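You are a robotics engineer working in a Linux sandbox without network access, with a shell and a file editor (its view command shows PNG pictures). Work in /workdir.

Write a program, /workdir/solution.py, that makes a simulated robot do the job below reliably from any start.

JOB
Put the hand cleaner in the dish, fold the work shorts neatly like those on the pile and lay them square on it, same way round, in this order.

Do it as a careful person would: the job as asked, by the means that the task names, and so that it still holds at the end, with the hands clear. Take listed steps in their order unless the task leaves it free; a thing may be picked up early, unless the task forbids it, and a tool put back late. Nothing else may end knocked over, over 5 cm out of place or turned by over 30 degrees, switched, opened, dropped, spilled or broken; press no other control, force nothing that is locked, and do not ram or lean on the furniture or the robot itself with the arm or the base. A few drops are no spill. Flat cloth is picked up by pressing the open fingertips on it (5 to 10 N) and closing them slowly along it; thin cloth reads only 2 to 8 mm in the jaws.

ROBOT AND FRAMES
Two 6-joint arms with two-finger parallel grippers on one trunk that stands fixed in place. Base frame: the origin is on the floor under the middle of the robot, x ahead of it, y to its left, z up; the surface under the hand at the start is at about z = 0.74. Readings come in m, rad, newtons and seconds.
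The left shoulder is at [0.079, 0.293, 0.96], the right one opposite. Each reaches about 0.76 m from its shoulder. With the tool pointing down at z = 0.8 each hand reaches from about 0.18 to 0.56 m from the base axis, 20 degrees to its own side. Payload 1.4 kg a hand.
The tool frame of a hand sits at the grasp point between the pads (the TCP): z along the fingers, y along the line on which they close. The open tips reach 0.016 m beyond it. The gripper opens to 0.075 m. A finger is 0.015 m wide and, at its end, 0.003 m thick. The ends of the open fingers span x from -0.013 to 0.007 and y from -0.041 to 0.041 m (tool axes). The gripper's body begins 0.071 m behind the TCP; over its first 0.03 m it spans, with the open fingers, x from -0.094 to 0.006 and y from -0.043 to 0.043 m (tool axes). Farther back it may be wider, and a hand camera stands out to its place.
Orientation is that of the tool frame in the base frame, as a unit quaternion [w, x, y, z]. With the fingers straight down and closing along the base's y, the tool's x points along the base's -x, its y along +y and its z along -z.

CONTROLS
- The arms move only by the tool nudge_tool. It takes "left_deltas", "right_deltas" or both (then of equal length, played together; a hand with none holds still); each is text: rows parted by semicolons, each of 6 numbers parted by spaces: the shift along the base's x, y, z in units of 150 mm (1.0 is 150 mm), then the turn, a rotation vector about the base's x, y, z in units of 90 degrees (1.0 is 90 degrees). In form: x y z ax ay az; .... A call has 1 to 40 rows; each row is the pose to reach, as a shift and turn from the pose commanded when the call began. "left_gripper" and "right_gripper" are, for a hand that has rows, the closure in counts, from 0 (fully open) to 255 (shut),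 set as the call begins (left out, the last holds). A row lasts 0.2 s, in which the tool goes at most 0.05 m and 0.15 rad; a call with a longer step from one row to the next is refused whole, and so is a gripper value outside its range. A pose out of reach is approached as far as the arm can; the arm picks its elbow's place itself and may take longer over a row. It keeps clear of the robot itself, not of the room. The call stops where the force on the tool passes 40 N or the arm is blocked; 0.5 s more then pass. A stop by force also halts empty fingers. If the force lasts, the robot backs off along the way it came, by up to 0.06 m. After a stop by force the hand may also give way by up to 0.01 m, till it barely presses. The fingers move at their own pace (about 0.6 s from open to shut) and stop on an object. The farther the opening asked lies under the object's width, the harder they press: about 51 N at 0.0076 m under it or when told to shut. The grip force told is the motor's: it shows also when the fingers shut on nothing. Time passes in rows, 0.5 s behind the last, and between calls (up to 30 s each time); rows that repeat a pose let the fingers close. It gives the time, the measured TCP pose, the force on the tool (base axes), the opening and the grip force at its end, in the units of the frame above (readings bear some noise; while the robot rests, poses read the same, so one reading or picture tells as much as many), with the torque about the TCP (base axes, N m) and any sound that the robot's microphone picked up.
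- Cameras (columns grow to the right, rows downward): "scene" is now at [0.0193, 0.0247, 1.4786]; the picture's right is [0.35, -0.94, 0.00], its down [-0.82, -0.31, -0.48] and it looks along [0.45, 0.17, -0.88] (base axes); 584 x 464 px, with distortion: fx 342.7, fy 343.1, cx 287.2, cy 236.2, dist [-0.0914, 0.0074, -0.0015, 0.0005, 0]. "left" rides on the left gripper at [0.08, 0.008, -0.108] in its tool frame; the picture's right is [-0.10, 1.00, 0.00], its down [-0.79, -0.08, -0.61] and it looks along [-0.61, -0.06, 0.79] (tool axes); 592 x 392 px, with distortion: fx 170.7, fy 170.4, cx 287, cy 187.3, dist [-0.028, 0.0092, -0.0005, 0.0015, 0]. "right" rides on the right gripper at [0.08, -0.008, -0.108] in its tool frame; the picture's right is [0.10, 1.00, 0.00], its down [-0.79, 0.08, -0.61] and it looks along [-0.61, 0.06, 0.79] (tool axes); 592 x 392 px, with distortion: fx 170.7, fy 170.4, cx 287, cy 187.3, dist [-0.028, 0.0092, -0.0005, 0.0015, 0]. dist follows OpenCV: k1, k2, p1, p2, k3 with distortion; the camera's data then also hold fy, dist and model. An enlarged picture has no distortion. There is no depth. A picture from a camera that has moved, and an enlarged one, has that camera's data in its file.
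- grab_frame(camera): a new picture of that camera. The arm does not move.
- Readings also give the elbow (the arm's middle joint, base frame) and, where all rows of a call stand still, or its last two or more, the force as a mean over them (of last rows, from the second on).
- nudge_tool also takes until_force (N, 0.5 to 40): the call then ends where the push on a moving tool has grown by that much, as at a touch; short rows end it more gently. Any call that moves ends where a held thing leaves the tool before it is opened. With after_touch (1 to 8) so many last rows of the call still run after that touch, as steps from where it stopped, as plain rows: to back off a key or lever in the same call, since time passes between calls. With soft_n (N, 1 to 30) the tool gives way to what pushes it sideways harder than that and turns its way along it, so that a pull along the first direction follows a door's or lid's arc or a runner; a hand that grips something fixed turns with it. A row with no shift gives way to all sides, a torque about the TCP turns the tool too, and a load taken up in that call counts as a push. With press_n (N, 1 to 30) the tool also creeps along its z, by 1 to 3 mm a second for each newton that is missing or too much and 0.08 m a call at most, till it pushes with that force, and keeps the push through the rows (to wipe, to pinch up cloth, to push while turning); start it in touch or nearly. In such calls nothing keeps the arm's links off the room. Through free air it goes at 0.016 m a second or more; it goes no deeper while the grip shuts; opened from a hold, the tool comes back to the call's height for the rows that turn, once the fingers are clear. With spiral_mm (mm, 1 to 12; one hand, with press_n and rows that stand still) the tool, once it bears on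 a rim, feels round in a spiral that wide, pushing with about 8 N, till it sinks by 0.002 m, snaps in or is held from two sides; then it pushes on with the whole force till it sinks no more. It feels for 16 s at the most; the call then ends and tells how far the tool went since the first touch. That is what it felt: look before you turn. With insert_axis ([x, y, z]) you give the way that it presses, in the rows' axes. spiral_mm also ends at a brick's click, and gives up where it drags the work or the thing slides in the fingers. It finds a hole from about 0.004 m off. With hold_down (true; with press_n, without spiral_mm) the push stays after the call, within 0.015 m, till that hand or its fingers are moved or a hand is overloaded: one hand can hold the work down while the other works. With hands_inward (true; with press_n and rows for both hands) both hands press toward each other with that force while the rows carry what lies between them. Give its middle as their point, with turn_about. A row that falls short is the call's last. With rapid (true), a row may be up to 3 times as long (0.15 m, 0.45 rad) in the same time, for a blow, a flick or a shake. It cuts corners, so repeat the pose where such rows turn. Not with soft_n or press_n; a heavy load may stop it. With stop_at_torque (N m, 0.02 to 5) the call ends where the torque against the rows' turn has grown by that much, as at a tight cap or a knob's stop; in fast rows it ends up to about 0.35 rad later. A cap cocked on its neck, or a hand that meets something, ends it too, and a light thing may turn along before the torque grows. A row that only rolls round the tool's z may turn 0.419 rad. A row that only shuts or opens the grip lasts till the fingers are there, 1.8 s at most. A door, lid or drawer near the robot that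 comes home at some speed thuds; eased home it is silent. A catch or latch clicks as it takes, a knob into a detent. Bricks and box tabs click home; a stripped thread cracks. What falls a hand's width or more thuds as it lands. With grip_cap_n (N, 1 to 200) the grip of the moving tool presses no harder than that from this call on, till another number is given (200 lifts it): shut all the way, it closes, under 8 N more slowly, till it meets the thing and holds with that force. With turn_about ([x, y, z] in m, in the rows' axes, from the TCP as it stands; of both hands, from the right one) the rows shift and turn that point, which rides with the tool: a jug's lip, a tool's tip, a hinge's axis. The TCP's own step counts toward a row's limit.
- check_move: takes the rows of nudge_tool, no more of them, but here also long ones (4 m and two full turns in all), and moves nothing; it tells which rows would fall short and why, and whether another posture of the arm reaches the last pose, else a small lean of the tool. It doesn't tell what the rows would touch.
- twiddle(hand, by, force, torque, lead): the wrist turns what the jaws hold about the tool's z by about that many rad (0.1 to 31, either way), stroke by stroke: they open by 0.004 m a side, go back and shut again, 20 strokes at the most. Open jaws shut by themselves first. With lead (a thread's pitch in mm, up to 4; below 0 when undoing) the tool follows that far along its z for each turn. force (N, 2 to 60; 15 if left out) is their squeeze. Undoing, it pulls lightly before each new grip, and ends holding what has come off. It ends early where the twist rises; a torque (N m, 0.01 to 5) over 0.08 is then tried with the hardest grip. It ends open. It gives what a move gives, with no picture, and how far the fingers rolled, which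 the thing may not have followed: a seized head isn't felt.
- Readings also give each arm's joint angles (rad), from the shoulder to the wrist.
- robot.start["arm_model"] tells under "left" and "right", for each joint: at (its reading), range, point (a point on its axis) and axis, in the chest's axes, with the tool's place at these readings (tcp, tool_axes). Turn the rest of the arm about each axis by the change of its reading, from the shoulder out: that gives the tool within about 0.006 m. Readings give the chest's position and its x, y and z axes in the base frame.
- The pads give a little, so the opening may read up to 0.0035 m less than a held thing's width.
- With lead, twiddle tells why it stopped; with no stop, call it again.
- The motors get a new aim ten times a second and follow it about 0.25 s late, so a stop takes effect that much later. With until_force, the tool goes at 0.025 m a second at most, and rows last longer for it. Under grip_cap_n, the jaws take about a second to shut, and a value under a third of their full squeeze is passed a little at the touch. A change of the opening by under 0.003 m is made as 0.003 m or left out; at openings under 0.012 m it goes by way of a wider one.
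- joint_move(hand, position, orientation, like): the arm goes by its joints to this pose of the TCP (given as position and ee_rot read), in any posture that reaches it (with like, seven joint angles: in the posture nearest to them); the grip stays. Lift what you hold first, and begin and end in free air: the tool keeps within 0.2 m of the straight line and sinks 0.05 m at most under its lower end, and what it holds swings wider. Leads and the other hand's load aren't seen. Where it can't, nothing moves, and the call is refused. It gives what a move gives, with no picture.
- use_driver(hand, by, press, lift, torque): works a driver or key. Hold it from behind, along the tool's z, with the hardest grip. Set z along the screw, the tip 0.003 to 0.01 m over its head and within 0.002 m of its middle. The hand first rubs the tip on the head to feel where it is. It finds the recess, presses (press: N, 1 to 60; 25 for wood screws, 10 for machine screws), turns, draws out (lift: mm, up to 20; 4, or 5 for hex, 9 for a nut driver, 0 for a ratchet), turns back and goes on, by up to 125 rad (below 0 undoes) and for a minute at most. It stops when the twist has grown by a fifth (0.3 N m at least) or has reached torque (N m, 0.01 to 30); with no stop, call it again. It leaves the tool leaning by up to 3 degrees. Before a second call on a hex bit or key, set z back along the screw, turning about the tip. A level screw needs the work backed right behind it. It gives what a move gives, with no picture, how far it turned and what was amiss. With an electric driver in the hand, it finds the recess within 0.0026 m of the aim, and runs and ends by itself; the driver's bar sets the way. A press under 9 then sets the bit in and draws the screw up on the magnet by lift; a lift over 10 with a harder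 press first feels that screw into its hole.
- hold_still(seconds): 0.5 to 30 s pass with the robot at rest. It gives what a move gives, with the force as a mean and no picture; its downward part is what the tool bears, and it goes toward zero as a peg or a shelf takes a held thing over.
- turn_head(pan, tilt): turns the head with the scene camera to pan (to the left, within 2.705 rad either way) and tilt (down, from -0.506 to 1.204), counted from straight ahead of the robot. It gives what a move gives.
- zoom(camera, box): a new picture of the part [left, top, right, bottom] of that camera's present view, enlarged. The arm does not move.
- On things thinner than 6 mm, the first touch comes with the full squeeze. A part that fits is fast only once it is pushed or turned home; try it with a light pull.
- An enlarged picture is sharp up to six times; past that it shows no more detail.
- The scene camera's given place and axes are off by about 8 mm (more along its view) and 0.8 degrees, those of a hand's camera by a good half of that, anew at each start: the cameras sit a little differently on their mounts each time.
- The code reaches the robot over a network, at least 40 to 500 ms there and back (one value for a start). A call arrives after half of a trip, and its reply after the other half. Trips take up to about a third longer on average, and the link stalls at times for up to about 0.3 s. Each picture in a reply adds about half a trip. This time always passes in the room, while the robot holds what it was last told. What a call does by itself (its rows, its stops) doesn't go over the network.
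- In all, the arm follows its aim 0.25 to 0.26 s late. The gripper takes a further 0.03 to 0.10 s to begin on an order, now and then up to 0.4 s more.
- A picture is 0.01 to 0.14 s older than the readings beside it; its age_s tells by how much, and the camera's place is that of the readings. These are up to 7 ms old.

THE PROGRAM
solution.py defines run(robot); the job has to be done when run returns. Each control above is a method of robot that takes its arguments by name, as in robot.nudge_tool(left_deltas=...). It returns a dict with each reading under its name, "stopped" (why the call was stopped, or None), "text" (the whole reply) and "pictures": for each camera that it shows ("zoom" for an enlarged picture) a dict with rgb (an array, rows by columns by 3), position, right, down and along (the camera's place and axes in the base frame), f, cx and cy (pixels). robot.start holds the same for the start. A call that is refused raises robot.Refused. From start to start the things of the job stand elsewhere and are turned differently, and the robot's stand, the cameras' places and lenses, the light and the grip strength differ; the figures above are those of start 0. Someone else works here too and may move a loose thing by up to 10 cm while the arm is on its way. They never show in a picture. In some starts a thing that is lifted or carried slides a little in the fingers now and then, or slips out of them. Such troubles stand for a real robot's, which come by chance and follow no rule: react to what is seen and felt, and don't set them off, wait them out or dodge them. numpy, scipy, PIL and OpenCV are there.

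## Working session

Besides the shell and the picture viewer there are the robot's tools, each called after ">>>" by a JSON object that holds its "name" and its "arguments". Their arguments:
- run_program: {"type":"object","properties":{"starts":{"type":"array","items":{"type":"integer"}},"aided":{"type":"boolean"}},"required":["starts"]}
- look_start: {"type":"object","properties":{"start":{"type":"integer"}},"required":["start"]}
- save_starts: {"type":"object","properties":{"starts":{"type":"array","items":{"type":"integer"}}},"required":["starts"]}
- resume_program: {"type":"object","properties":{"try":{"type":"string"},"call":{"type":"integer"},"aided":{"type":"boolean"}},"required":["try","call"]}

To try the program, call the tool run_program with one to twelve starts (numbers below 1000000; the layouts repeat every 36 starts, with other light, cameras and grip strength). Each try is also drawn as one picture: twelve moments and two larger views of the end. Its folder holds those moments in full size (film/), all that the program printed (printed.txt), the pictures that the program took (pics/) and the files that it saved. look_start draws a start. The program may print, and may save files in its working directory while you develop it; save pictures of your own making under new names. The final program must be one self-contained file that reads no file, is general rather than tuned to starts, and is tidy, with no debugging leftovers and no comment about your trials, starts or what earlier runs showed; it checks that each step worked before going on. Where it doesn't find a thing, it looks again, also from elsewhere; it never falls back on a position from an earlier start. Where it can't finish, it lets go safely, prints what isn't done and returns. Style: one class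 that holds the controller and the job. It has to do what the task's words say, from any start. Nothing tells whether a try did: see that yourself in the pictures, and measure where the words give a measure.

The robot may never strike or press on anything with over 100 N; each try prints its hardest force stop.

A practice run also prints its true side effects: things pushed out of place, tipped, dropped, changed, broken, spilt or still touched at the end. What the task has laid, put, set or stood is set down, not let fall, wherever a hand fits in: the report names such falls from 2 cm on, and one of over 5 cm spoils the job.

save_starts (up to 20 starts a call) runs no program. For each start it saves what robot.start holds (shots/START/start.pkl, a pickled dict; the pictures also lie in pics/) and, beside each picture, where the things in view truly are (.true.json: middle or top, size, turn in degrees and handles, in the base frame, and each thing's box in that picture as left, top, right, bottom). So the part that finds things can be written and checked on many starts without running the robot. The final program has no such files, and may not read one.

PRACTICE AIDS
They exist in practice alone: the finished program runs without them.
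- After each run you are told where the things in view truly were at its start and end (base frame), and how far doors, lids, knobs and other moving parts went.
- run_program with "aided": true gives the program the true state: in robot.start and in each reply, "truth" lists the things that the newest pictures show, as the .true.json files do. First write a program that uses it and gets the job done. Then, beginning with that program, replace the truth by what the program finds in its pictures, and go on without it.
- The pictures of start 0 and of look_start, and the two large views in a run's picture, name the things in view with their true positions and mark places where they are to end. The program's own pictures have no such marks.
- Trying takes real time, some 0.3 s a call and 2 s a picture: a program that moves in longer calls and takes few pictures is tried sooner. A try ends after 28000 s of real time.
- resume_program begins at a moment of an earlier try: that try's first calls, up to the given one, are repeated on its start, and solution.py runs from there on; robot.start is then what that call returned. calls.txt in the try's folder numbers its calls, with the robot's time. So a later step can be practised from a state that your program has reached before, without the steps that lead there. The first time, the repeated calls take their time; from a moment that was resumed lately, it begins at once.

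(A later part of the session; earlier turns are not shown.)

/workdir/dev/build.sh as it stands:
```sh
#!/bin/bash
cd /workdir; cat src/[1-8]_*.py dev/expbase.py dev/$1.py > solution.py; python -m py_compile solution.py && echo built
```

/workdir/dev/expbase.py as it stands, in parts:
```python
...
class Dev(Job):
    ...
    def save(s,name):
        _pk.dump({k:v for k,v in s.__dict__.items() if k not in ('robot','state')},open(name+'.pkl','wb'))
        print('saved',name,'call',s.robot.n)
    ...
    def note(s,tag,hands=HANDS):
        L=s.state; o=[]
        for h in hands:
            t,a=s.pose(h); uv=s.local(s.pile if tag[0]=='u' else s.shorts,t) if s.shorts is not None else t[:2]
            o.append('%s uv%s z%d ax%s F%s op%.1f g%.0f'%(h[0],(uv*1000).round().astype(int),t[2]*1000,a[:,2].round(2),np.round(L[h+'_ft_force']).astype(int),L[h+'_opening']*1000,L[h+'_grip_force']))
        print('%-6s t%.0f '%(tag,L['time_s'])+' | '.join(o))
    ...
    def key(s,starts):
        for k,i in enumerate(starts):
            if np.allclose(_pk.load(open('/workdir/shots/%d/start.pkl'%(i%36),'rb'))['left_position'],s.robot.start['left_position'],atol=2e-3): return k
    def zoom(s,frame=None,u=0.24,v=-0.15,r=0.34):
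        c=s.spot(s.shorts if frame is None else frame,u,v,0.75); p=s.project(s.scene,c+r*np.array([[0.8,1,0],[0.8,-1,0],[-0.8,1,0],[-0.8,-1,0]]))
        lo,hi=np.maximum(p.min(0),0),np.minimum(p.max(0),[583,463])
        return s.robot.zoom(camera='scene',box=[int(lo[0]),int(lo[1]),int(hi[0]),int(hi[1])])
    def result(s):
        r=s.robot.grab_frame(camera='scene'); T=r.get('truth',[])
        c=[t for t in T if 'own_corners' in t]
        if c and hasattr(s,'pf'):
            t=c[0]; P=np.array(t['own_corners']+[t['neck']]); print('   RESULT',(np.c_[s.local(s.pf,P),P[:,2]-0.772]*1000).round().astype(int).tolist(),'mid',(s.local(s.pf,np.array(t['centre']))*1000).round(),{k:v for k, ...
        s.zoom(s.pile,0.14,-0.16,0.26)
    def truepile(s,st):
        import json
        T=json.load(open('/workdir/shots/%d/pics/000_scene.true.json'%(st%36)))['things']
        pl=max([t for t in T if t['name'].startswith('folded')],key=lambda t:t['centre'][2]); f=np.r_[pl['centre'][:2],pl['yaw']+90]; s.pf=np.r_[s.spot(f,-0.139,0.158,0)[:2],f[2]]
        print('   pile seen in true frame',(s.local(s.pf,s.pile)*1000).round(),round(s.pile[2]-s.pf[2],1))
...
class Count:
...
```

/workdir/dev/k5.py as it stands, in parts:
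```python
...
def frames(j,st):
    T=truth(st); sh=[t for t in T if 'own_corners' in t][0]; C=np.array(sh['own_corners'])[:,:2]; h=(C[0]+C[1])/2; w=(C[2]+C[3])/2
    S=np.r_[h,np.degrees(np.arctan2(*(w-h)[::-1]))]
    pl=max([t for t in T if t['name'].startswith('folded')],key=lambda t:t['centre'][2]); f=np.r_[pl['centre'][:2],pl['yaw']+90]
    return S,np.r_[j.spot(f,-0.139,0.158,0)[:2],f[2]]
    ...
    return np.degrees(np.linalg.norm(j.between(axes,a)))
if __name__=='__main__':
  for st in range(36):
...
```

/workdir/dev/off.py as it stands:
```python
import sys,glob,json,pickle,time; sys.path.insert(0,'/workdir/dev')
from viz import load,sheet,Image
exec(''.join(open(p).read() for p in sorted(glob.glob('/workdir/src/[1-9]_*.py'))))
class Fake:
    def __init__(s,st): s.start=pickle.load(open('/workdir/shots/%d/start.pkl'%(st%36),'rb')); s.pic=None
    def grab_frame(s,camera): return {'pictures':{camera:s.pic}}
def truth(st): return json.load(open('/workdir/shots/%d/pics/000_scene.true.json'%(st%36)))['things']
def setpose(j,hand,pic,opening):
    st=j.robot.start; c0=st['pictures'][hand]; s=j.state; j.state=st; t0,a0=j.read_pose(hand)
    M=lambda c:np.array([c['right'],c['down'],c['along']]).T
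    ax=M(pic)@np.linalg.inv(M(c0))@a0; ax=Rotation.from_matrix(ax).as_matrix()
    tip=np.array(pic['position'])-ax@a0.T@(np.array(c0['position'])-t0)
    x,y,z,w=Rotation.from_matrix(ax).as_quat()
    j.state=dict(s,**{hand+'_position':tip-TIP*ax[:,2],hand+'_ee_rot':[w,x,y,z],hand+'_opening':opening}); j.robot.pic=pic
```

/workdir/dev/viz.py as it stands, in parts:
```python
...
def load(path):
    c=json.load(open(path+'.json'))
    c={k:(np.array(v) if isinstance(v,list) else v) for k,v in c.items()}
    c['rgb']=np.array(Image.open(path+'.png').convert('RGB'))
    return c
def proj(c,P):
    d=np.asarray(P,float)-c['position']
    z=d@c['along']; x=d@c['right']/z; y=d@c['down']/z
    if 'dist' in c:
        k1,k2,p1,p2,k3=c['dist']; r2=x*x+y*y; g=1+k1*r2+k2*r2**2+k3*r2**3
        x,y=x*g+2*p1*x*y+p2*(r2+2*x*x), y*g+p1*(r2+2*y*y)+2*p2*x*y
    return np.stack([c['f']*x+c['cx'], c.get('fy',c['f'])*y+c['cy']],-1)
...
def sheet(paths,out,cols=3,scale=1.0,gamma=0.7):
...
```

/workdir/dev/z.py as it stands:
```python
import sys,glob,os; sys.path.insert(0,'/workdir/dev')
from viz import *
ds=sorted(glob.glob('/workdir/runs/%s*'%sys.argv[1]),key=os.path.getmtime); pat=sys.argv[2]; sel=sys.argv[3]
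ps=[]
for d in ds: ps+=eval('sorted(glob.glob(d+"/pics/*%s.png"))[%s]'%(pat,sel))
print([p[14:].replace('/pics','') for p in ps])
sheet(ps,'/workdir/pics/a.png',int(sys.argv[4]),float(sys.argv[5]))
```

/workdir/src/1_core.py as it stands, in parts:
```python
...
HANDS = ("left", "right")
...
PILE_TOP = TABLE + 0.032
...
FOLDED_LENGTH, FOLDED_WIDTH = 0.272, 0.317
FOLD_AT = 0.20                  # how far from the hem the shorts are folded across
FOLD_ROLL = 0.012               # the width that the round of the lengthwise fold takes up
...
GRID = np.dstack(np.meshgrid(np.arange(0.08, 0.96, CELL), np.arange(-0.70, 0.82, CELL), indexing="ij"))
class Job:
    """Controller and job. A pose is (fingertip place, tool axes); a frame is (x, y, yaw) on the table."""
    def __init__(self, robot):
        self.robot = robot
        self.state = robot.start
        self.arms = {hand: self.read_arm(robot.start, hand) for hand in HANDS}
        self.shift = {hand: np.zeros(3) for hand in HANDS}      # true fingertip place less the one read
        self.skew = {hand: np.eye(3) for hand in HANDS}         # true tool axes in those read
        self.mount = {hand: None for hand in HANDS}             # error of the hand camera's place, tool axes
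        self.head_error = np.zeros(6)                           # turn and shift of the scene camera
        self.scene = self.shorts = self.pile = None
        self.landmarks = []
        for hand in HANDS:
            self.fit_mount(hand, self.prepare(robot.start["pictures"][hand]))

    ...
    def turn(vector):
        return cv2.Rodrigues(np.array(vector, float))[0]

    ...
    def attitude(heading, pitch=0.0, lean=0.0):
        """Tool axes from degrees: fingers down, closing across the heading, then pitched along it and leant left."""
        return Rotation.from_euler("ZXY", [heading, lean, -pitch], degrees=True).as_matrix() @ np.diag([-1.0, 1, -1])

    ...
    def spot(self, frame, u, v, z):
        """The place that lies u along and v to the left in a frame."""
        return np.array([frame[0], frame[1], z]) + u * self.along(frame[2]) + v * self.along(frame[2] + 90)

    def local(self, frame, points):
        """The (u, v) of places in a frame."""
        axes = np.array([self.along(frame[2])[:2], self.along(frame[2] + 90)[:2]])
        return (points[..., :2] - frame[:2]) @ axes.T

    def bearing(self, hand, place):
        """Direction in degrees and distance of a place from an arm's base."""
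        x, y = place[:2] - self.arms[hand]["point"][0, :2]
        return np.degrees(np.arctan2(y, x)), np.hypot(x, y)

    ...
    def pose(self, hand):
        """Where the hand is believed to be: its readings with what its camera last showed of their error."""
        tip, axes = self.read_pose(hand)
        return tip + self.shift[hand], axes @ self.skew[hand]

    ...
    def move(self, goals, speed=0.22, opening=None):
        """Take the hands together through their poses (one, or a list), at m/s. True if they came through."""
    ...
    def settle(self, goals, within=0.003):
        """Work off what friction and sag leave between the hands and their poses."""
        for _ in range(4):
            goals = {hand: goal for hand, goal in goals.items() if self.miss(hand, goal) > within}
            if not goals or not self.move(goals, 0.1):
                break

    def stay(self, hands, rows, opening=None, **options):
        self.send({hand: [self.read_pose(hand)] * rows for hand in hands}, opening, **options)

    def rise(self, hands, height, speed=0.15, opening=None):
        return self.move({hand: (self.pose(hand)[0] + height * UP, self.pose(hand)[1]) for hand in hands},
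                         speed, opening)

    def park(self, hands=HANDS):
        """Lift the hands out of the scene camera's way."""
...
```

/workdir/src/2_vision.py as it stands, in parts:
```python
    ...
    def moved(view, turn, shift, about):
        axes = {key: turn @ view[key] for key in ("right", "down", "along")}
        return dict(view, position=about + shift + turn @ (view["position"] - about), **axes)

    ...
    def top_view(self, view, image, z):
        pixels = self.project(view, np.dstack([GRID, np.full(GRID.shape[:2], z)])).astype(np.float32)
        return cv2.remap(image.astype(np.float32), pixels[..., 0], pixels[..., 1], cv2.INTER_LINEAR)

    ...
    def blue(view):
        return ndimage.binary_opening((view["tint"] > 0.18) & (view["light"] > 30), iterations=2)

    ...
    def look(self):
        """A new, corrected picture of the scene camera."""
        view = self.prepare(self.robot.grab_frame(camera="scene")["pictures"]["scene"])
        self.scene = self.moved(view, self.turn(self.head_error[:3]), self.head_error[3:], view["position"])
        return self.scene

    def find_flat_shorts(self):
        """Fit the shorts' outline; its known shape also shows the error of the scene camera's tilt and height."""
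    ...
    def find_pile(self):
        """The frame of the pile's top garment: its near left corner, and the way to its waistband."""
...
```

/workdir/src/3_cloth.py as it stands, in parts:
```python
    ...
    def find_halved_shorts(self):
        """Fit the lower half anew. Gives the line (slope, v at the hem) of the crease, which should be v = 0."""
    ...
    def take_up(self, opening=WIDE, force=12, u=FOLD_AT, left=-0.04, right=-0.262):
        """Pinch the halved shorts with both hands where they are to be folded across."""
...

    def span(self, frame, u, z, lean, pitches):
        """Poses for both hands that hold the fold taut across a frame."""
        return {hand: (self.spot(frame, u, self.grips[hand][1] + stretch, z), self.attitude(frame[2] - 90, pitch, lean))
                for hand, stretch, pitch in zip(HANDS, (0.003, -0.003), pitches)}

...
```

View /workdir/pics/a.png

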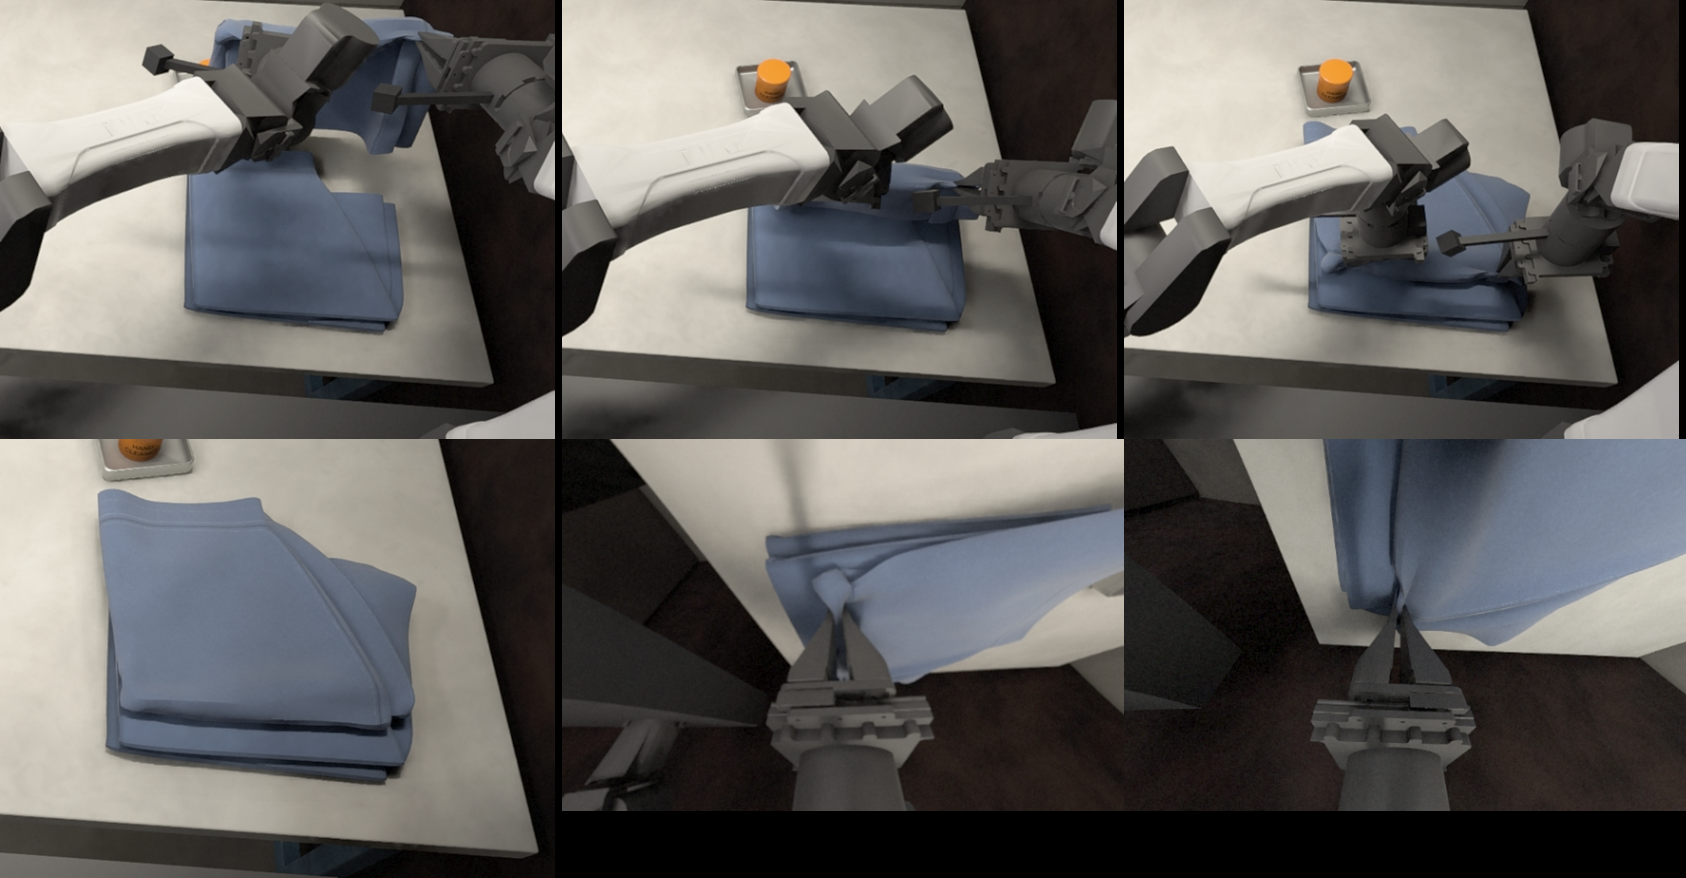

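```bash
cd /workdir; cat > dev/res.py <<'E'
# top views of the last zoom of each try in the true pile frame: res.py prefix [index]
import sys,glob,os,pickle,re; sys.path.insert(0,'/workdir/dev')
from off import *
from viz import proj
from k5 import frames
def topview(d,path,z=0.785,res=0.001):
    st=int(re.search(r'start(\d+)',d).group(1)); j=Job(Fake(st)); S,P=frames(j,st)
    c=load(path[:-4]); pk=sorted(glob.glob(d+'/*.pkl'))
    if pk:
        e=pickle.load(open(pk[0],'rb'))['head_error']; c=j.moved(c,j.turn(e[:3]),e[3:],c['position'])
    U,V=np.meshgrid(np.arange(0.36,-0.06,-res),np.arange(0.06,-0.38,-res),indexing='ij')
    uv=proj(c,j.spot(P,U[...,None],V[...,None],z)).astype(np.float32)
    im=cv2.remap(c['rgb'],uv[...,0],uv[...,1],cv2.INTER_LINEAR); im=(255*(im/255.)**0.65).astype(np.uint8)
    q=lambda u,v:(int((0.06-v)/res),int((0.36-u)/res))
    cv2.rectangle(im,q(0,0),q(0.278,-0.317),(255,255,0),1)
    cv2.putText(im,d.split('/')[-1],(4,14),0,0.5,(255,0,0),1)
    return im
if __name__=='__main__':
    ds=[d for p in sys.argv[1].split(',') for d in sorted(glob.glob('/workdir/runs/%s*'%p),key=os.path.getmtime)]; sel=sys.argv[2] if len(sys.argv)>2 else '-1:'
    ims=[topview(d,p) for d in ds for p in eval('sorted(glob.glob(d+"/pics/*zoom.png"))[%s]'%sel)]
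    sheet(ims,'/workdir/pics/a.png',min(len(ims),int(sys.argv[3]) if len(sys.argv)>3 else 4),float(sys.argv[4]) if len(sys.argv)>4 else 1.0)
E
cd dev; python res.py 028,027_start4 -1: 2 1.3
```

```text
(no output)
```

View /workdir/pics/a.png

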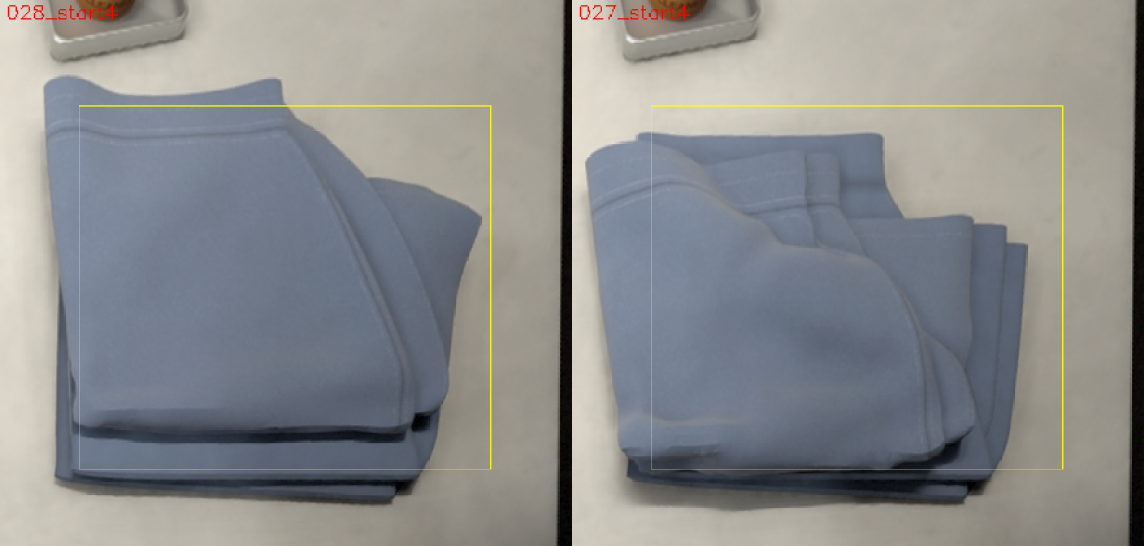

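```bash
cd /workdir; for d in runs/02[2-5]_*; do echo $d $(grep -E "^laid|cloth \[|crease" $d/printed.txt | cut -c1-130 | tr '\n' ' '); done; cat dev/e2.py; diff runs/025_start4/solution.py runs/024_start4/solution.py | head -30
```

```text
runs/022_start17 laid t24 l uv[ 67 -306] z760 ax[ 0.25 -0. -0.97] F[-4 10 1] op2.2 g59 cloth [[29, -270, 14], [0, -357, 2], [468, -196, 4], [459, -185, 17], [443, -3, 14]] 0.787 0.51 cloth [[29, -269, 24], [0, -357, 2], [468, -196, 4], [459, -185, 16], [443, -3, 13]] 0.77 0.51
runs/022_start25 laid t45 l uv[ 72 -280] z767 ax[ 0.23 0.17 -0.96] F[ 3 -3 -2] op3.6 g51 cloth [[18, -257, 22], [0, -342, 2], [472, -193, 5], [465, -165, 16], [451, 5, 5]] 0.786 0.52 cloth [[13, -333, 23], [0, -343, 2], [472, -193, 5], [465, -165, 16], [451, 5, 4]] 0.766 0.52
runs/022_start31 laid t37 l uv[ 71 -281] z768 ax[-0.06 0.5 -0.86] F[-4 7 1] op6.2 g14 cloth [[21, -221, 28], [-1, -321, 2], [476, -190, 5], [475, -146, 14], [465, 9, 3]] 0.785 0.53 cloth [[18, -310, 20], [-1, -322, 2], [476, -190, 5], [475, -146, 14], [465, 9, 3]] 0.767 0.53
runs/022_start34 laid t25 l uv[ 71 -319] z770 ax[ 0.02 0.36 -0.93] F[-7 12 1] op1.9 g57 cloth [[10, -301, 28], [8, -395, 2], [457, -189, 5], [399, -86, 14], [413, 3, 9]] 0.782 0.52 cloth [[21, -384, 22], [8, -395, 2], [457, -189, 5], [399, -85, 14], [413, 4, 8]] 0.781 0.52
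runs/022_start4 laid t34 l uv[ 70 -320] z770 ax[ 0.04 0.43 -0.9 ] F[1 1 0] op2.7 g14 cloth [[7, -298, 28], [2, -381, 2], [460, -193, 5], [429, -120, 15], [421, -1, 14]] 0.793 0.52 cloth [[24, -373, 21], [2, -381, 2], [460, -193, 5], [429, -120, 14], [421, -1, 14]] 0.792 0.52
runs/022_start7 laid t22 l uv[ 70 -275] z772 ax[ 0.08 0.25 -0.96] F[-1 4 1] op2.9 g59 cloth [[41, -196, 31], [1, -320, 2], [475, -188, 5], [473, -151, 15], [467, 11, 3]] 0.787 0.53 cloth [[37, -208, 29], [1, -320, 2], [475, -188, 5], [473, -150, 15], [467, 11, 3]] 0.772 0.54
runs/023_start17 laid t24 l uv[ 47 -307] z772 ax[ 0.22 0.02 -0.97] F[2 0 1] op2.2 g59 cloth [[21, -291, 33], [-13, -349, 2], [459, -202, 5], [469, -147, 12], [440, -4, 2]] 0.793 0.53 cloth [[28, -353, 26], [-12, -349, 3], [459, -202, 5], [469, -147, 12], [440, -4, 2]] 0.766 0.53
runs/023_start25 laid t31 l uv[ 47 -310] z762 ax[ 0.22 0.13 -0.97] F[-3 6 1] op1.5 g50 cloth [[11, -318, 21], [-4, -343, 1], [464, -198, 5], [460, -150, 17], [442, 0, 2]] 0.774 0.52 cloth [[13, -322, 20], [-4, -343, 1], [464, -198, 5], [460, -150, 17], [442, 0, 2]] 0.773 0.52
runs/023_start31 laid t23 l uv[ 49 -286] z768 ax[-0.12 0.49 -0.86] F[-2 5 2] op3.4 g60 cloth [[26, -243, 29], [-2, -322, 2], [473, -190, 5], [483, -132, 13], [465, 9, 2]] 0.789 0.54 cloth [[32, -308, 30], [-2, -322, 2], [473, -190, 5], [483, -132, 13], [465, 9, 2]] 0.77 0.54
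runs/023_start34 laid t25 l uv[ 48 -284] z768 ax[-0.03 0.45 -0.89] F[0 2 0] op3.6 g56 cloth [[22, -275, 12], [-10, -334, 2], [465, -198, 5], [474, -164, 15], [453, 1, 4]] 0.78 0.52 cloth [[23, -343, 27], [-10, -335, 2], [465, -198, 5], [474, -163, 15], [453, 1, 3]] 0.767 0.53
runs/023_start4 laid t26 l uv[ 47 -284] z768 ax[-0.02 0.5 -0.86] F[-6 8 1] op3.7 g52 cloth [[18, -267, 28], [-11, -332, 2], [463, -194, 5], [474, -142, 13], [450, 5, 2]] 0.784 0.53 cloth [[25, -332, 24], [-10, -332, 2], [464, -194, 5], [474, -141, 13], [450, 5, 2]] 0.765 0.53
runs/023_start7 laid t24 l uv[ 46 -280] z769 ax[-0.06 0.21 -0.98] F[-4 10 1] op3.1 g58 cloth [[24, -236, 28], [-3, -325, 2], [472, -189, 5], [477, -136, 14], [461, 9, 2]] 0.789 0.54 cloth [[21, -279, 35], [-3, -325, 2], [472, -189, 5], [477, -136, 14], [461, 9, 2]] 0.775 0.54
runs/024_start17 laid t24 l uv[ 48 -270] z770 ax[ 0.17 0.13 -0.98] F[-2 7 1] op2.4 g59 crease [-2. 11. 29.] [0.233 0.126 5.278] cloth [[25, -305, 34], [-5, -327, 2], [470, -193, 5], [478, -137, 14], [459, 5, 2]] 0.774 0.54 crease [18. 13. 5.] [0.232 0.128 3.083] cloth [[16, -321, 24], [-19, -325, 2], [448, -221, 5], [443, -193, 16], [455, -22, 3]] 0.764 0.52
runs/024_start25 laid t26 l uv[ 47 -296] z768 ax[ 0.2 0.16 -0.97] F[0 3 0] op1.6 g51 crease [14. 20. 28.] [0.244 0.152 6.527] cloth [[13, -309, 21], [-7, -343, 2], [466, -198, 5], [462, -145, 17], [447, 2, 2]] 0.773 0.53 crease [12. 19. 29.] [0.244 0.152 6.587] cloth [[13, -309, 21], [-7, -343, 2], [466, -198, 5], [462, -145, 17], [447, 2, 2]] 0.773 0.53
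runs/024_start31 laid t23 l uv[ 48 -274] z767 ax[-0.13 0.49 -0.86] F[-5 8 2] op3.4 g60 crease [ 8. 15. 26.] [0.182 0.324 7.828] cloth [[29, -295, 28], [1, -319, 3], [475, -191, 5], [484, -128, 13], [470, 8, 2]] 0.768 0.55 crease [13. 12. 11.] [0.183 0.324 7.564] cloth [[33, -303, 21], [0, -319, 2], [471, -195, 5], [465, -158, 16], [466, 5, 2]] 0.764 0.53
runs/024_start34 laid t25 l uv[ 48 -272] z768 ax[-0.05 0.46 -0.89] F[-5 8 1] op3.6 g56 crease [ 1. 8. 17.] [ 0.201 0.251 11.13 ] cloth [[23, -328, 31], [-8, -329, 2], [467, -195, 5], [475, -155, 14], [456, 3, 2]] 0.771 0.53 crease [-0. 3. 8.] [ 0.204 0.251 11.129] cloth [[31, -337, 23], [-5, -332, 2], [464, -201, 4], [453, -186, 17], [457, -4, 7]] 0.764 0.51
runs/024_start4 laid t26 l uv[ 48 -271] z769 ax[-0.03 0.5 -0.86] F[-5 7 2] op3.6 g52 crease [-2. 7. 21.] [0.256 0.342 5.41 ] cloth [[25, -312, 33], [-6, -324, 2], [471, -194, 5], [480, -145, 14], [462, 6, 2]] 0.773 0.53 crease [11. 6. -1.] [0.256 0.339 5.928] cloth [[37, -329, 16], [-1, -327, 2], [470, -195, 4], [449, -193, 17], [462, -3, 13]] 0.783 0.51
runs/024_start7 laid t23 l uv[ 47 -265] z770 ax[-0.08 0.24 -0.97] F[-2 6 1] op3.1 g48 crease [12. 23. 38.] [0.172 0.173 5.305] cloth [[22, -278, 33], [-5, -322, 2], [471, -188, 5], [476, -110, 14], [460, 10, 2]] 0.773 0.56 crease [14. 14. 15.] [0.172 0.172 4.603] cloth [[35, -299, 21], [-9, -321, 2], [467, -194, 5], [451, -164, 15], [457, 4, 2]] 0.767 0.54
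runs/025_start17 laid t25 l uv[ 24 -272] z780 ax[ 0.15 0.13 -0.98] F[-2 4 1] op3.5 g59 crease [ 8. 14. 21.] [0.243 0.121 1.281] cloth [[-19, -328, 20], [0, -320, 2], [475, -189, 4], [455, -235, 10], [466, -40, 25]] 0.765 0.54
runs/025_start25 laid t28 l uv[ 9 -275] z782 ax[ 0.11 0.24 -0.96] F[-4 8 0] op3.4 g50 crease [-3. -1. 2.] [0.238 0.156 4.252] cloth [[-26, -324, 32], [-12, -338, 2], [463, -199, 4], [441, -215, 12], [446, -26, 26]] 0.772 0.51
runs/025_start31 laid t24 l uv[ 33 -273] z776 ax[-0.2 0.47 -0.86] F[-1 3 1] op3.4 g59 crease [ 9. 2. -8.] [0.183 0.326 7.9 ] cloth [[-1, -302, 23], [2, -317, 2], [474, -190, 4], [462, -188, 18], [469, 0, 18]] 0.772 0.5
runs/025_start34 laid t26 l uv[ 16 -275] z770 ax[-0.09 0.46 -0.88] F[-3 5 2] op3.6 g57 crease [-12. -14. -17.] [0.22 0.268 9.055] cloth [[-28, -333, 19], [-9, -325, 2], [468, -196, 5], [450, -235, 9], [459, -41, 25]] 0.765 0.54
runs/025_start4 laid t27 l uv[ 27 -271] z760 ax[-0.04 0.51 -0.86] F[ 6 -6 -2] op3.6 g54 crease [ 4. 2. -0.] [0.26 0.346 3.639] cloth [[-10, -317, 23], [-13, -317, 2], [468, -200, 3], [464, -199, 17], [465, -10, 17]] 0.766 0.51
runs/025_start7 laid t28 l uv[ 34 -273] z772 ax[-0.11 0.21 -0.97] F[-2 6 1] op2.2 g58 crease [15. 14. 13.] [0.175 0.175 4.937] cloth [[-3, -268, 37], [-5, -320, 3], [472, -190, 5], [462, -167, 19], [464, 8, 5]] 0.777 0.53
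def run(robot):
    s=Dev(robot); s.cloth(robot.start)
    V=[(0.055,0.02,0.028),(0.055,0.02,0.08),(0.05,0.025,0.08),(0.05,0.025,0.028),(0.05,0.04,0.028),(0.05,0.04,0.08)][s.key([7,31,17,4,34,25])]
    print('variant',V, s.survey()); s.flip_half(*V)
    c=s.find_halved_shorts(); print('crease',(np.polyval(c,[0,0.2,0.48])*1000).round(),s.shorts.round(3)); s.cloth(s.zoom())
    s.save('f0')
559c559
<     def flip_half(self, u=0.05, back=0.02, high=0.028):
---
>     def flip_half(self):
561c561
<         yaw = self.shorts[2]
---
>         yaw, u = self.shorts[2], 0.04
574c574
<             return place, self.attitude(yaw, np.interp(place[0], [0.2, 0.28], [-28, 0]), lean)
---
>             return place, self.attitude(yaw, np.interp(place[0], [0.22, 0.28], [-22, 0]), lean)
581,583c581
<         self.move({"left": [carry(u + 0.015, -end, TABLE + max(high, 0.04), 30), carry(u - back, -end, TABLE + high, 30)]}, 0.1)
<         if high > 0.03:
<             self.move({"left": carry(u - back, -end, TABLE + 0.028, 30)}, 0.1)
---
>         self.move({"left": carry(u + 0.005, -end, TABLE + 0.028, 30)}, 0.1)
653,656c651,656
<     V=[(0.055,0.02,0.028),(0.055,0.02,0.08),(0.05,0.025,0.08),(0.05,0.025,0.028),(0.05,0.04,0.028),(0.05,0.04,0.08)][s.key([7,31,17,4,34,25])]
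<     print('variant',V, s.survey()); s.flip_half(*V)
<     c=s.find_halved_shorts(); print('crease',(np.polyval(c,[0,0.2,0.48])*1000).round(),s.shorts.round(3)); s.cloth(s.zoom())
<     s.save('f0')
---
>     u,back,lift=[(0.28,1,0.012),(0.28,1,0.012),(0.24,1,0.012),(0.24,1,0.04),(0.32,1,0.012),(0.28,1,0.04)][s.key([7,31,17,4,34,25])]
>     print('variant',u,back,lift, s.survey()); s.flip_half()
>     for k in range(2):
>         c=s.find_halved_shorts(); print('crease',(np.polyval(c,[0,0.2,0.48])*1000).round(),s.shorts.round(3)); s.cloth(s.zoom())
>         s.save('f%d'%k)
>         if k==0: s.even_halves(c,u,back,lift)
```

```bash
cd /workdir; python dev/z.py 025 zoom -1: 3 0.75; ls runs | awk -F_ '{print $1}' | uniq -c | tr '\n' ' '
```

```text
['025_start31/023_zoom.png', '025_start17/025_zoom.png', '025_start25/025_zoom.png', '025_start7/024_zoom.png', '025_start34/022_zoom.png', '025_start4/023_zoom.png']
      1 002       1 004       1 005       3 006       1 007       1 008       1 009       1 010       4 011       1 012       1 013       1 014       1 015       4 016      12 017       2 018       4 019       6 020       6 021       6 022       6 023       6 024       6 025       6 026       4 027       1 028 
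```

View /workdir/pics/a.png

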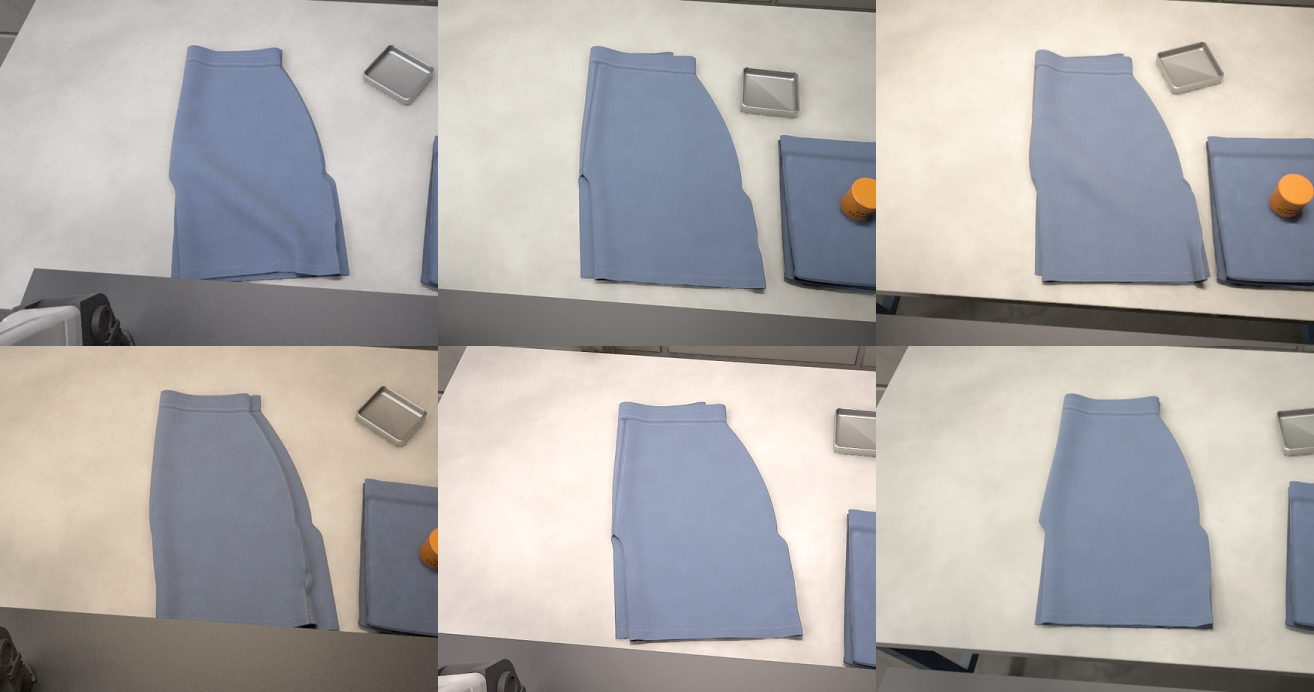

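```bash
cd /workdir/dev; cat > t8.py <<'E'
from off import *
from k5 import frames
import re,os
seen=set(); R=[]
for d in sorted(glob.glob('/workdir/runs/0*_start*')):
    st=int(re.search(r'start(\d+)',d).group(1))
    if st in seen or int(d.split('/')[-1][:3])<17: continue
    ps=sorted(glob.glob(d+'/pics/*scene.png'))
    for p in ps[1:3]:
        j=Job(Fake(st)); j.robot.pic=load(p[:-4]); j.look()
        if j.find_flat_shorts() and j.find_pile():
            seen.add(st); S,P=frames(j,st); e=np.r_[j.local(P,j.pile)*1000,j.pile[2]-P[2]]; R.append(e)
            T=[t for t in truth(st) if t['name'].startswith('folded')]; T.sort(key=lambda t:-t['centre'][2])
            lo=j.local(P,np.array(T[-1]['centre']))-[0.139,-0.158]
            print(st,e.round(1),'lower',(lo*1000).round(),T[-1]['yaw']-T[0]['yaw'],len(T),'shorts',(j.local(S,j.shorts)*1000).round()); break
R=np.array(R); print(R.mean(0),R.std(0))
D=[]
for st in range(36):
    j=Job(Fake(st)); S,P=frames(j,st); t=[t for t in truth(st) if t['name']=='dish']
    if t: D.append(j.local(P,np.array(t[0].get('top',t[0].get('centre')))))
print((np.array(D)*1000).round().astype(int).tolist())
E
python t8.py
```

```text
0 [ 5.4  1.4 -0.5] lower [-19.   0.] -2.0 2 shorts [ 1. -0.]
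13 [ 7.1  1.5 -1.7] lower [-20.  -0.] -3.0 2 shorts [ 7. -3.]
15 [-0.5 -6.4 -2.3] lower [-20.  -0.] -3.0 2 shorts [ -1. -10.]
17 [19.8  5.   1.4] lower [-20.  -2.] -2.0 2 shorts [19.  6.]
20 [-2.2 -6.  -0.6] lower [-20.  -2.] -3.0 2 shorts [-2. -7.]
25 [-7.6  9.4 -1.9] lower [-19.   0.] -3.0 2 shorts [-15.   2.]
28 [-6.5  0.2  0.1] lower [-20.  -3.] -2.0 2 shorts [-9. -1.]
31 [15.9  7.5 -0.3] lower [-20.   3.] -2.0 2 shorts [8. 3.]
34 [11.9 -4.   0.5] lower [-19.  -2.] -3.0 2 shorts [10. -7.]
35 [ 7.2 -7.4 -1.4] lower [-20.   0.] -2.0 2 shorts [ 12. -10.]
5 [ 9.9  8.1 -0. ] lower [-20.  -3.] -3.0 2 shorts [7. 6.]
7 [12.4  0.7  0.5] lower [-20.   1.] -2.0 2 shorts [8. 1.]
2 [  6.8 -10.5  -1.4] lower [-20.  -2.] -2.0 2 shorts [ 11. -12.]
3 [4.5 5.2 1.1] lower [-18.   0.] -2.0 2 shorts [-0.  5.]
6 [ 1.5  3.6 -0.3] lower [-20.  -1.] -3.0 2 shorts [-4.  2.]
8 [ 5.5 -6.  -0.4] lower [-20.  -3.] -3.0 2 shorts [ 2. -7.]
4 [-2.3  8.9 -0.2] lower [-19.  -3.] -3.0 2 shorts [-8.  9.]
1 [ 4.4  7.4 -0.2] lower [-20.  -1.] -3.0 2 shorts [-3.  5.]
[ 5.18542619  1.03505607 -0.42114808] [7.13034859 6.19532671 0.97982278]
[[394, -28], [498, 27], [489, 12], [466, -130], [408, -40], [399, -26], [487, 2], [437, -53], [404, 30], [446, 83], [405, 2], [414, 3], [437, -107], [401, 70], [377, -97], [414, -23], [365, -31], [384, 10], [391, -63], [482, -81], [447, 33], [374, 2], [476, -1], [479, -58], [402, -131], [455, 13], [383, -63], [483, -65], [400, -123], [496, -60], [398, -58], [417, 76], [383, 41], [411, 3], [462, -31], [461, -23]]
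```

```bash
cd /workdir; python - <<'E'
s=open('src/3_cloth.py').read()
i=s.index('    def span')
s=s[:i]+'''    def span(self, frame, z, lean, pitches):
        """Poses for both hands that hold the fold taut along a frame's v axis, the shorts' centre line at its origin."""
        return {hand: (self.spot(frame, 0, self.grips[hand][1] + stretch, z), self.attitude(frame[2] - 90, pitch, lean))
                for hand, stretch, pitch in zip(HANDS, (0.002, -0.002), pitches)}

    def shifted(self, frame, u, v=0.0, turn=0.0):
        return np.r_[self.spot(frame, u, v, 0)[:2], frame[2] + turn]

    def find_waistband(self):
        """The (u, v) of the left corner of the waistband where it shows beyond the pile, or None."""
        view = self.look()
        u, v = self.local(self.pile, GRID[self.top_view(view, self.blue(view), PILE_TOP + 0.014) > 0.5]).T
        beyond = (u > FOLDED_LENGTH - 0.01) & (u < 0.38) & (v > -0.26) & (v < 0.1)
        return np.percentile([u[beyond], v[beyond]], 99, axis=1) if beyond.sum() > 40 else None

    def lay(self, rim, far=0.28):
        start = self.shifted(self.shorts, np.mean([grip[0] for grip in self.grips.values()]))
        target = self.shifted(self.pile, 0, -0.012 - rim)
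        reach = self.bearing("left", self.spot(target, 0.05, self.grips["left"][1], 0))[1]
        pitch = np.interp(reach, [0.46, 0.62], [8, 35])
        for z, lean in ((0.88, 10), (1.05, 45)):
            self.move(self.span(start, z, lean, (8, 0)), 0.15)
        self.note("hung")
        for share in (0.5, 1):
            frame = start + share * (self.shifted(target, 0.18) - start)
            self.move(self.span(frame, 1.05, 45 + 15 * share, (8 + share * (pitch - 8), 0)), 0.15)
        for u, z, lean in ((far, 1.05, 70), (far - 0.005, 1.015, 70), (0.21, 0.95, 55), (0.14, 0.878, 35), (0.09, 0.825, 15)):
            goal = self.span(self.shifted(target, u), z, lean, (pitch, np.interp(z, [0.8, 0.95], [12, 0])))
            self.move(goal, 0.1)
            if z == 1.05:
                self.settle(goal, 0.005)
                self.note("u%d" % (u * 1000))
        frame = self.shifted(target, 0.058)
        for attempt in range(3):
            x = min(self.spot(frame, 0, self.grips[hand][1], 0)[0] for hand in HANDS)
            goal = self.span(frame, PILE_TOP + 0.018, np.interp(x, [0.2, 0.235, 0.32], [-22, 0, 20]), (pitch, 12))
            self.move(goal, 0.06)
            self.settle(goal, 0.004)
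            self.note("u%d" % attempt)
            corner = self.find_waistband()
            near = self.local(self.pile, self.spot(frame, 0, rim, 0))
            print("   waistband", corner, "near", near)
            self.snap(attempt)
            if corner is None or corner[0] < FOLDED_LENGTH + 0.006 or attempt == 2:
                break
            pull = min(corner[0] - FOLDED_LENGTH, 0.05)
            skew = corner[1] - near[1]
            turn = np.clip(-0.5 * skew / 0.25, -pull / 0.3, pull / 0.3) if attempt == 0 else 0
            aside = -0.005 - (corner[1] + near[1]) / 2 - turn * 0.125
            frame = self.shifted(frame, -pull - 0.1 * turn, np.clip(aside, -0.8 * pull, 0.8 * pull), np.degrees(turn))
'''
open('src/3_cloth.py','w').write(s)
E
cat > dev/e5.py <<'E'
import os
class D(Dev):
    def snap(s,u):
        s.zoom(s.pile,0.16,-0.14,0.3); 
        if u==0: s.result(0)
def run(robot):
    st=[4,17][Dev.key.__get__(type('X',(),{'robot':robot})())([4,17]) or 0] if 0 else START
    s=D(Count(robot,CALL),load='/workdir/runs/%s/half.pkl'%TRY); s.truepile(st)
    c=s.find_halved_shorts(); rim=np.polyval(c,FOLD_AT)-FOLD_ROLL
    s.take_up(); s.save('held'); s.lay(rim); s.save('laid')
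    s.stay(HANDS,2,0.03); s.rise(HANDS,0.08)
    s.move({'left':(np.array([0.38,0.1,0.95]),s.attitude(-50,20)),'right':(s.pose('right')[0]+[0.1,0.03,0.08],s.attitude(-45,10))}); s.park(); s.result()
START,CALL,TRY=17,45,'027_start17'
E
python - <<'E'
s=open('/workdir/dev/expbase.py').read()
s=s.replace("def result(s):","def result(s,zoom=1):").replace("        s.zoom(s.pile,0.14,-0.16,0.26)","        if zoom: s.zoom(s.pile,0.15,-0.16,0.28)")
open('/workdir/dev/expbase.py','w').write(s)
E
dev/build.sh e5
```

```text
built
```

>>> {"name": "resume_program", "arguments": {"try": "027_start17", "call": 45, "aided": true}}

```text
start 17: the program ran to its end; ended at 126 s after 46 calls; force stops 0; side effects: none; picture: runs/029_start17/film.png
truly, at the start (base frame, m): hand cleaner middle [0.374, -0.354, 0.798], turned -91.0 degrees; dish top [0.623, -0.23, 0.744], turned -93.0 degrees; blue work shorts middle [0.468, 0.14, 0.743], its own corners (two of the hem, then the upper outer ends) [[0.214, 0.444, 0.746], [0.247, -0.189, 0.746], [0.72, -0.046, 0.747], [0.699, 0.347, 0.751]], the middle of its top edge [0.71, 0.152, 0.742], 100% lying open; folded blue shorts middle [0.378, -0.398, 0.764], turned -90.0 degrees; folded blue shorts middle [0.358, -0.4, 0.748], turned -92.0 degrees
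truly, at the end (base frame, m): hand cleaner middle [0.623, -0.23, 0.77], turned -54.0 degrees; dish top [0.623, -0.23, 0.744], turned -93.0 degrees; blue work shorts middle [0.337, -0.353, 0.78], its own corners (two of the hem, then the upper outer ends) [[0.432, -0.479, 0.773], [0.463, -0.431, 0.774], [0.495, -0.418, 0.774], [0.492, -0.43, 0.787]], the middle of its top edge [0.489, -0.235, 0.791], 31% lying open; folded blue shorts middle [0.377, -0.398, 0.764], turned -90.0 degrees
   pile seen in true frame [20.  8.] 1.0
   locate left True [-1.2 -1.  -0.4] [ 8 -4  4] 0.83 261 shift [19  7  5]
   locate right False [ 3.5  2.6 -1.7] [10  0  0] 0.66 293 shift [0 0 0]
hover  t78 l uv[200 -41] z764 ax[ 0.02 -0.14 -0.99] F[-2  1  1] op75.0 g0 | r uv[ 202 -260] z764 ax[ 0.01  0.   -1.  ] F[ 0 -1  2] op74.9 g0
shut   t83 l uv[209 -45] z745 ax[ 0.06 -0.14 -0.99] F[-3  2 14] op9.9 g58 | r uv[ 208 -252] z738 ax[ 0.01  0.06 -1.  ] F[-1 -2 13] op8.4 g56
pinched t84 l uv[208 -44] z748 ax[ 0.05 -0.13 -0.99] F[ 4 -2  2] op9.7 g57 | r uv[ 208 -252] z741 ax[ 0.01  0.05 -1.  ] F[5 2 1] op8.3 g54
saved held call 55
hung   t88 l uv[200 -36] z1045 ax[ 0.7  -0.01 -0.72] F[ 0  0 -5] op9.5 g56 | r uv[ 200 -264] z1047 ax[ 0.68  0.09 -0.72] F[ 0  0 -2] op7.7 g52
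u280   t97 l uv[280 -46] z1046 ax[ 0.72 -0.68 -0.14] F[  5 -10  -3] op9.0 g53 | r uv[ 281 -263] z1049 ax[ 0.94  0.03 -0.34] F[-5  7 -2] op7.6 g51
u0     t108 l uv[ 60 -44] z791 ax[ 0.29 -0.57 -0.77] F[ 4 -9  0] op9.0 g52 | r uv[  59 -271] z790 ax[ 0.33 -0.22 -0.92] F[1 0 2] op7.6 g51
   waistband [ 0.304 -0.037] near [ 0.058 -0.012]
   RESULT [[208, -260, 2], [261, -233, -15], [285, -228, -30], [294, -241, -16], [321, -49, -14]] mid [ 158. -142.] {'top_z': 0.824, 'lies_open': 0.28}
u1     t111 l uv[ 24 -31] z789 ax[ 0.2  -0.57 -0.8 ] F[  5 -12   0] op9.0 g52 | r uv[  35 -255] z790 ax[ 0.21 -0.2  -0.96] F[-1  1 -1] op7.6 g51
   waistband [ 0.3   -0.017] near [0.021 0.001]
u2     t116 l uv[-12 -27] z786 ax[ 0.09 -0.56 -0.83] F[ 3 -7  0] op8.8 g52 | r uv[   3 -251] z789 ax[ 0.07 -0.2  -0.98] F[ 2  0 -1] op7.6 g51
   waistband None near [-0.007  0.002]
saved laid call 85
   RESULT [[193, -239, 1], [224, -191, 2], [256, -178, 2], [253, -190, 15], [250, 5, 19]] mid [  98. -113.] {'top_z': 0.807, 'lies_open': 0.31}
```

```bash
cd /workdir/dev; python res.py 029 -4: 4 0.9; python - <<'E'
from viz import *
a=np.array(Image.open('/workdir/pics/a.png')); f=np.array(Image.open('/workdir/runs/029_start17/film.png').convert('RGB'))[200:600]
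W=np.zeros((a.shape[0]+400,max(a.shape[1],f.shape[1]),3),np.uint8); W[:a.shape[0],:a.shape[1]]=a; W[a.shape[0]:,:f.shape[1]]=f
Image.fromarray(W).save('/workdir/pics/a.png')
E
```

```text
(no output)
```

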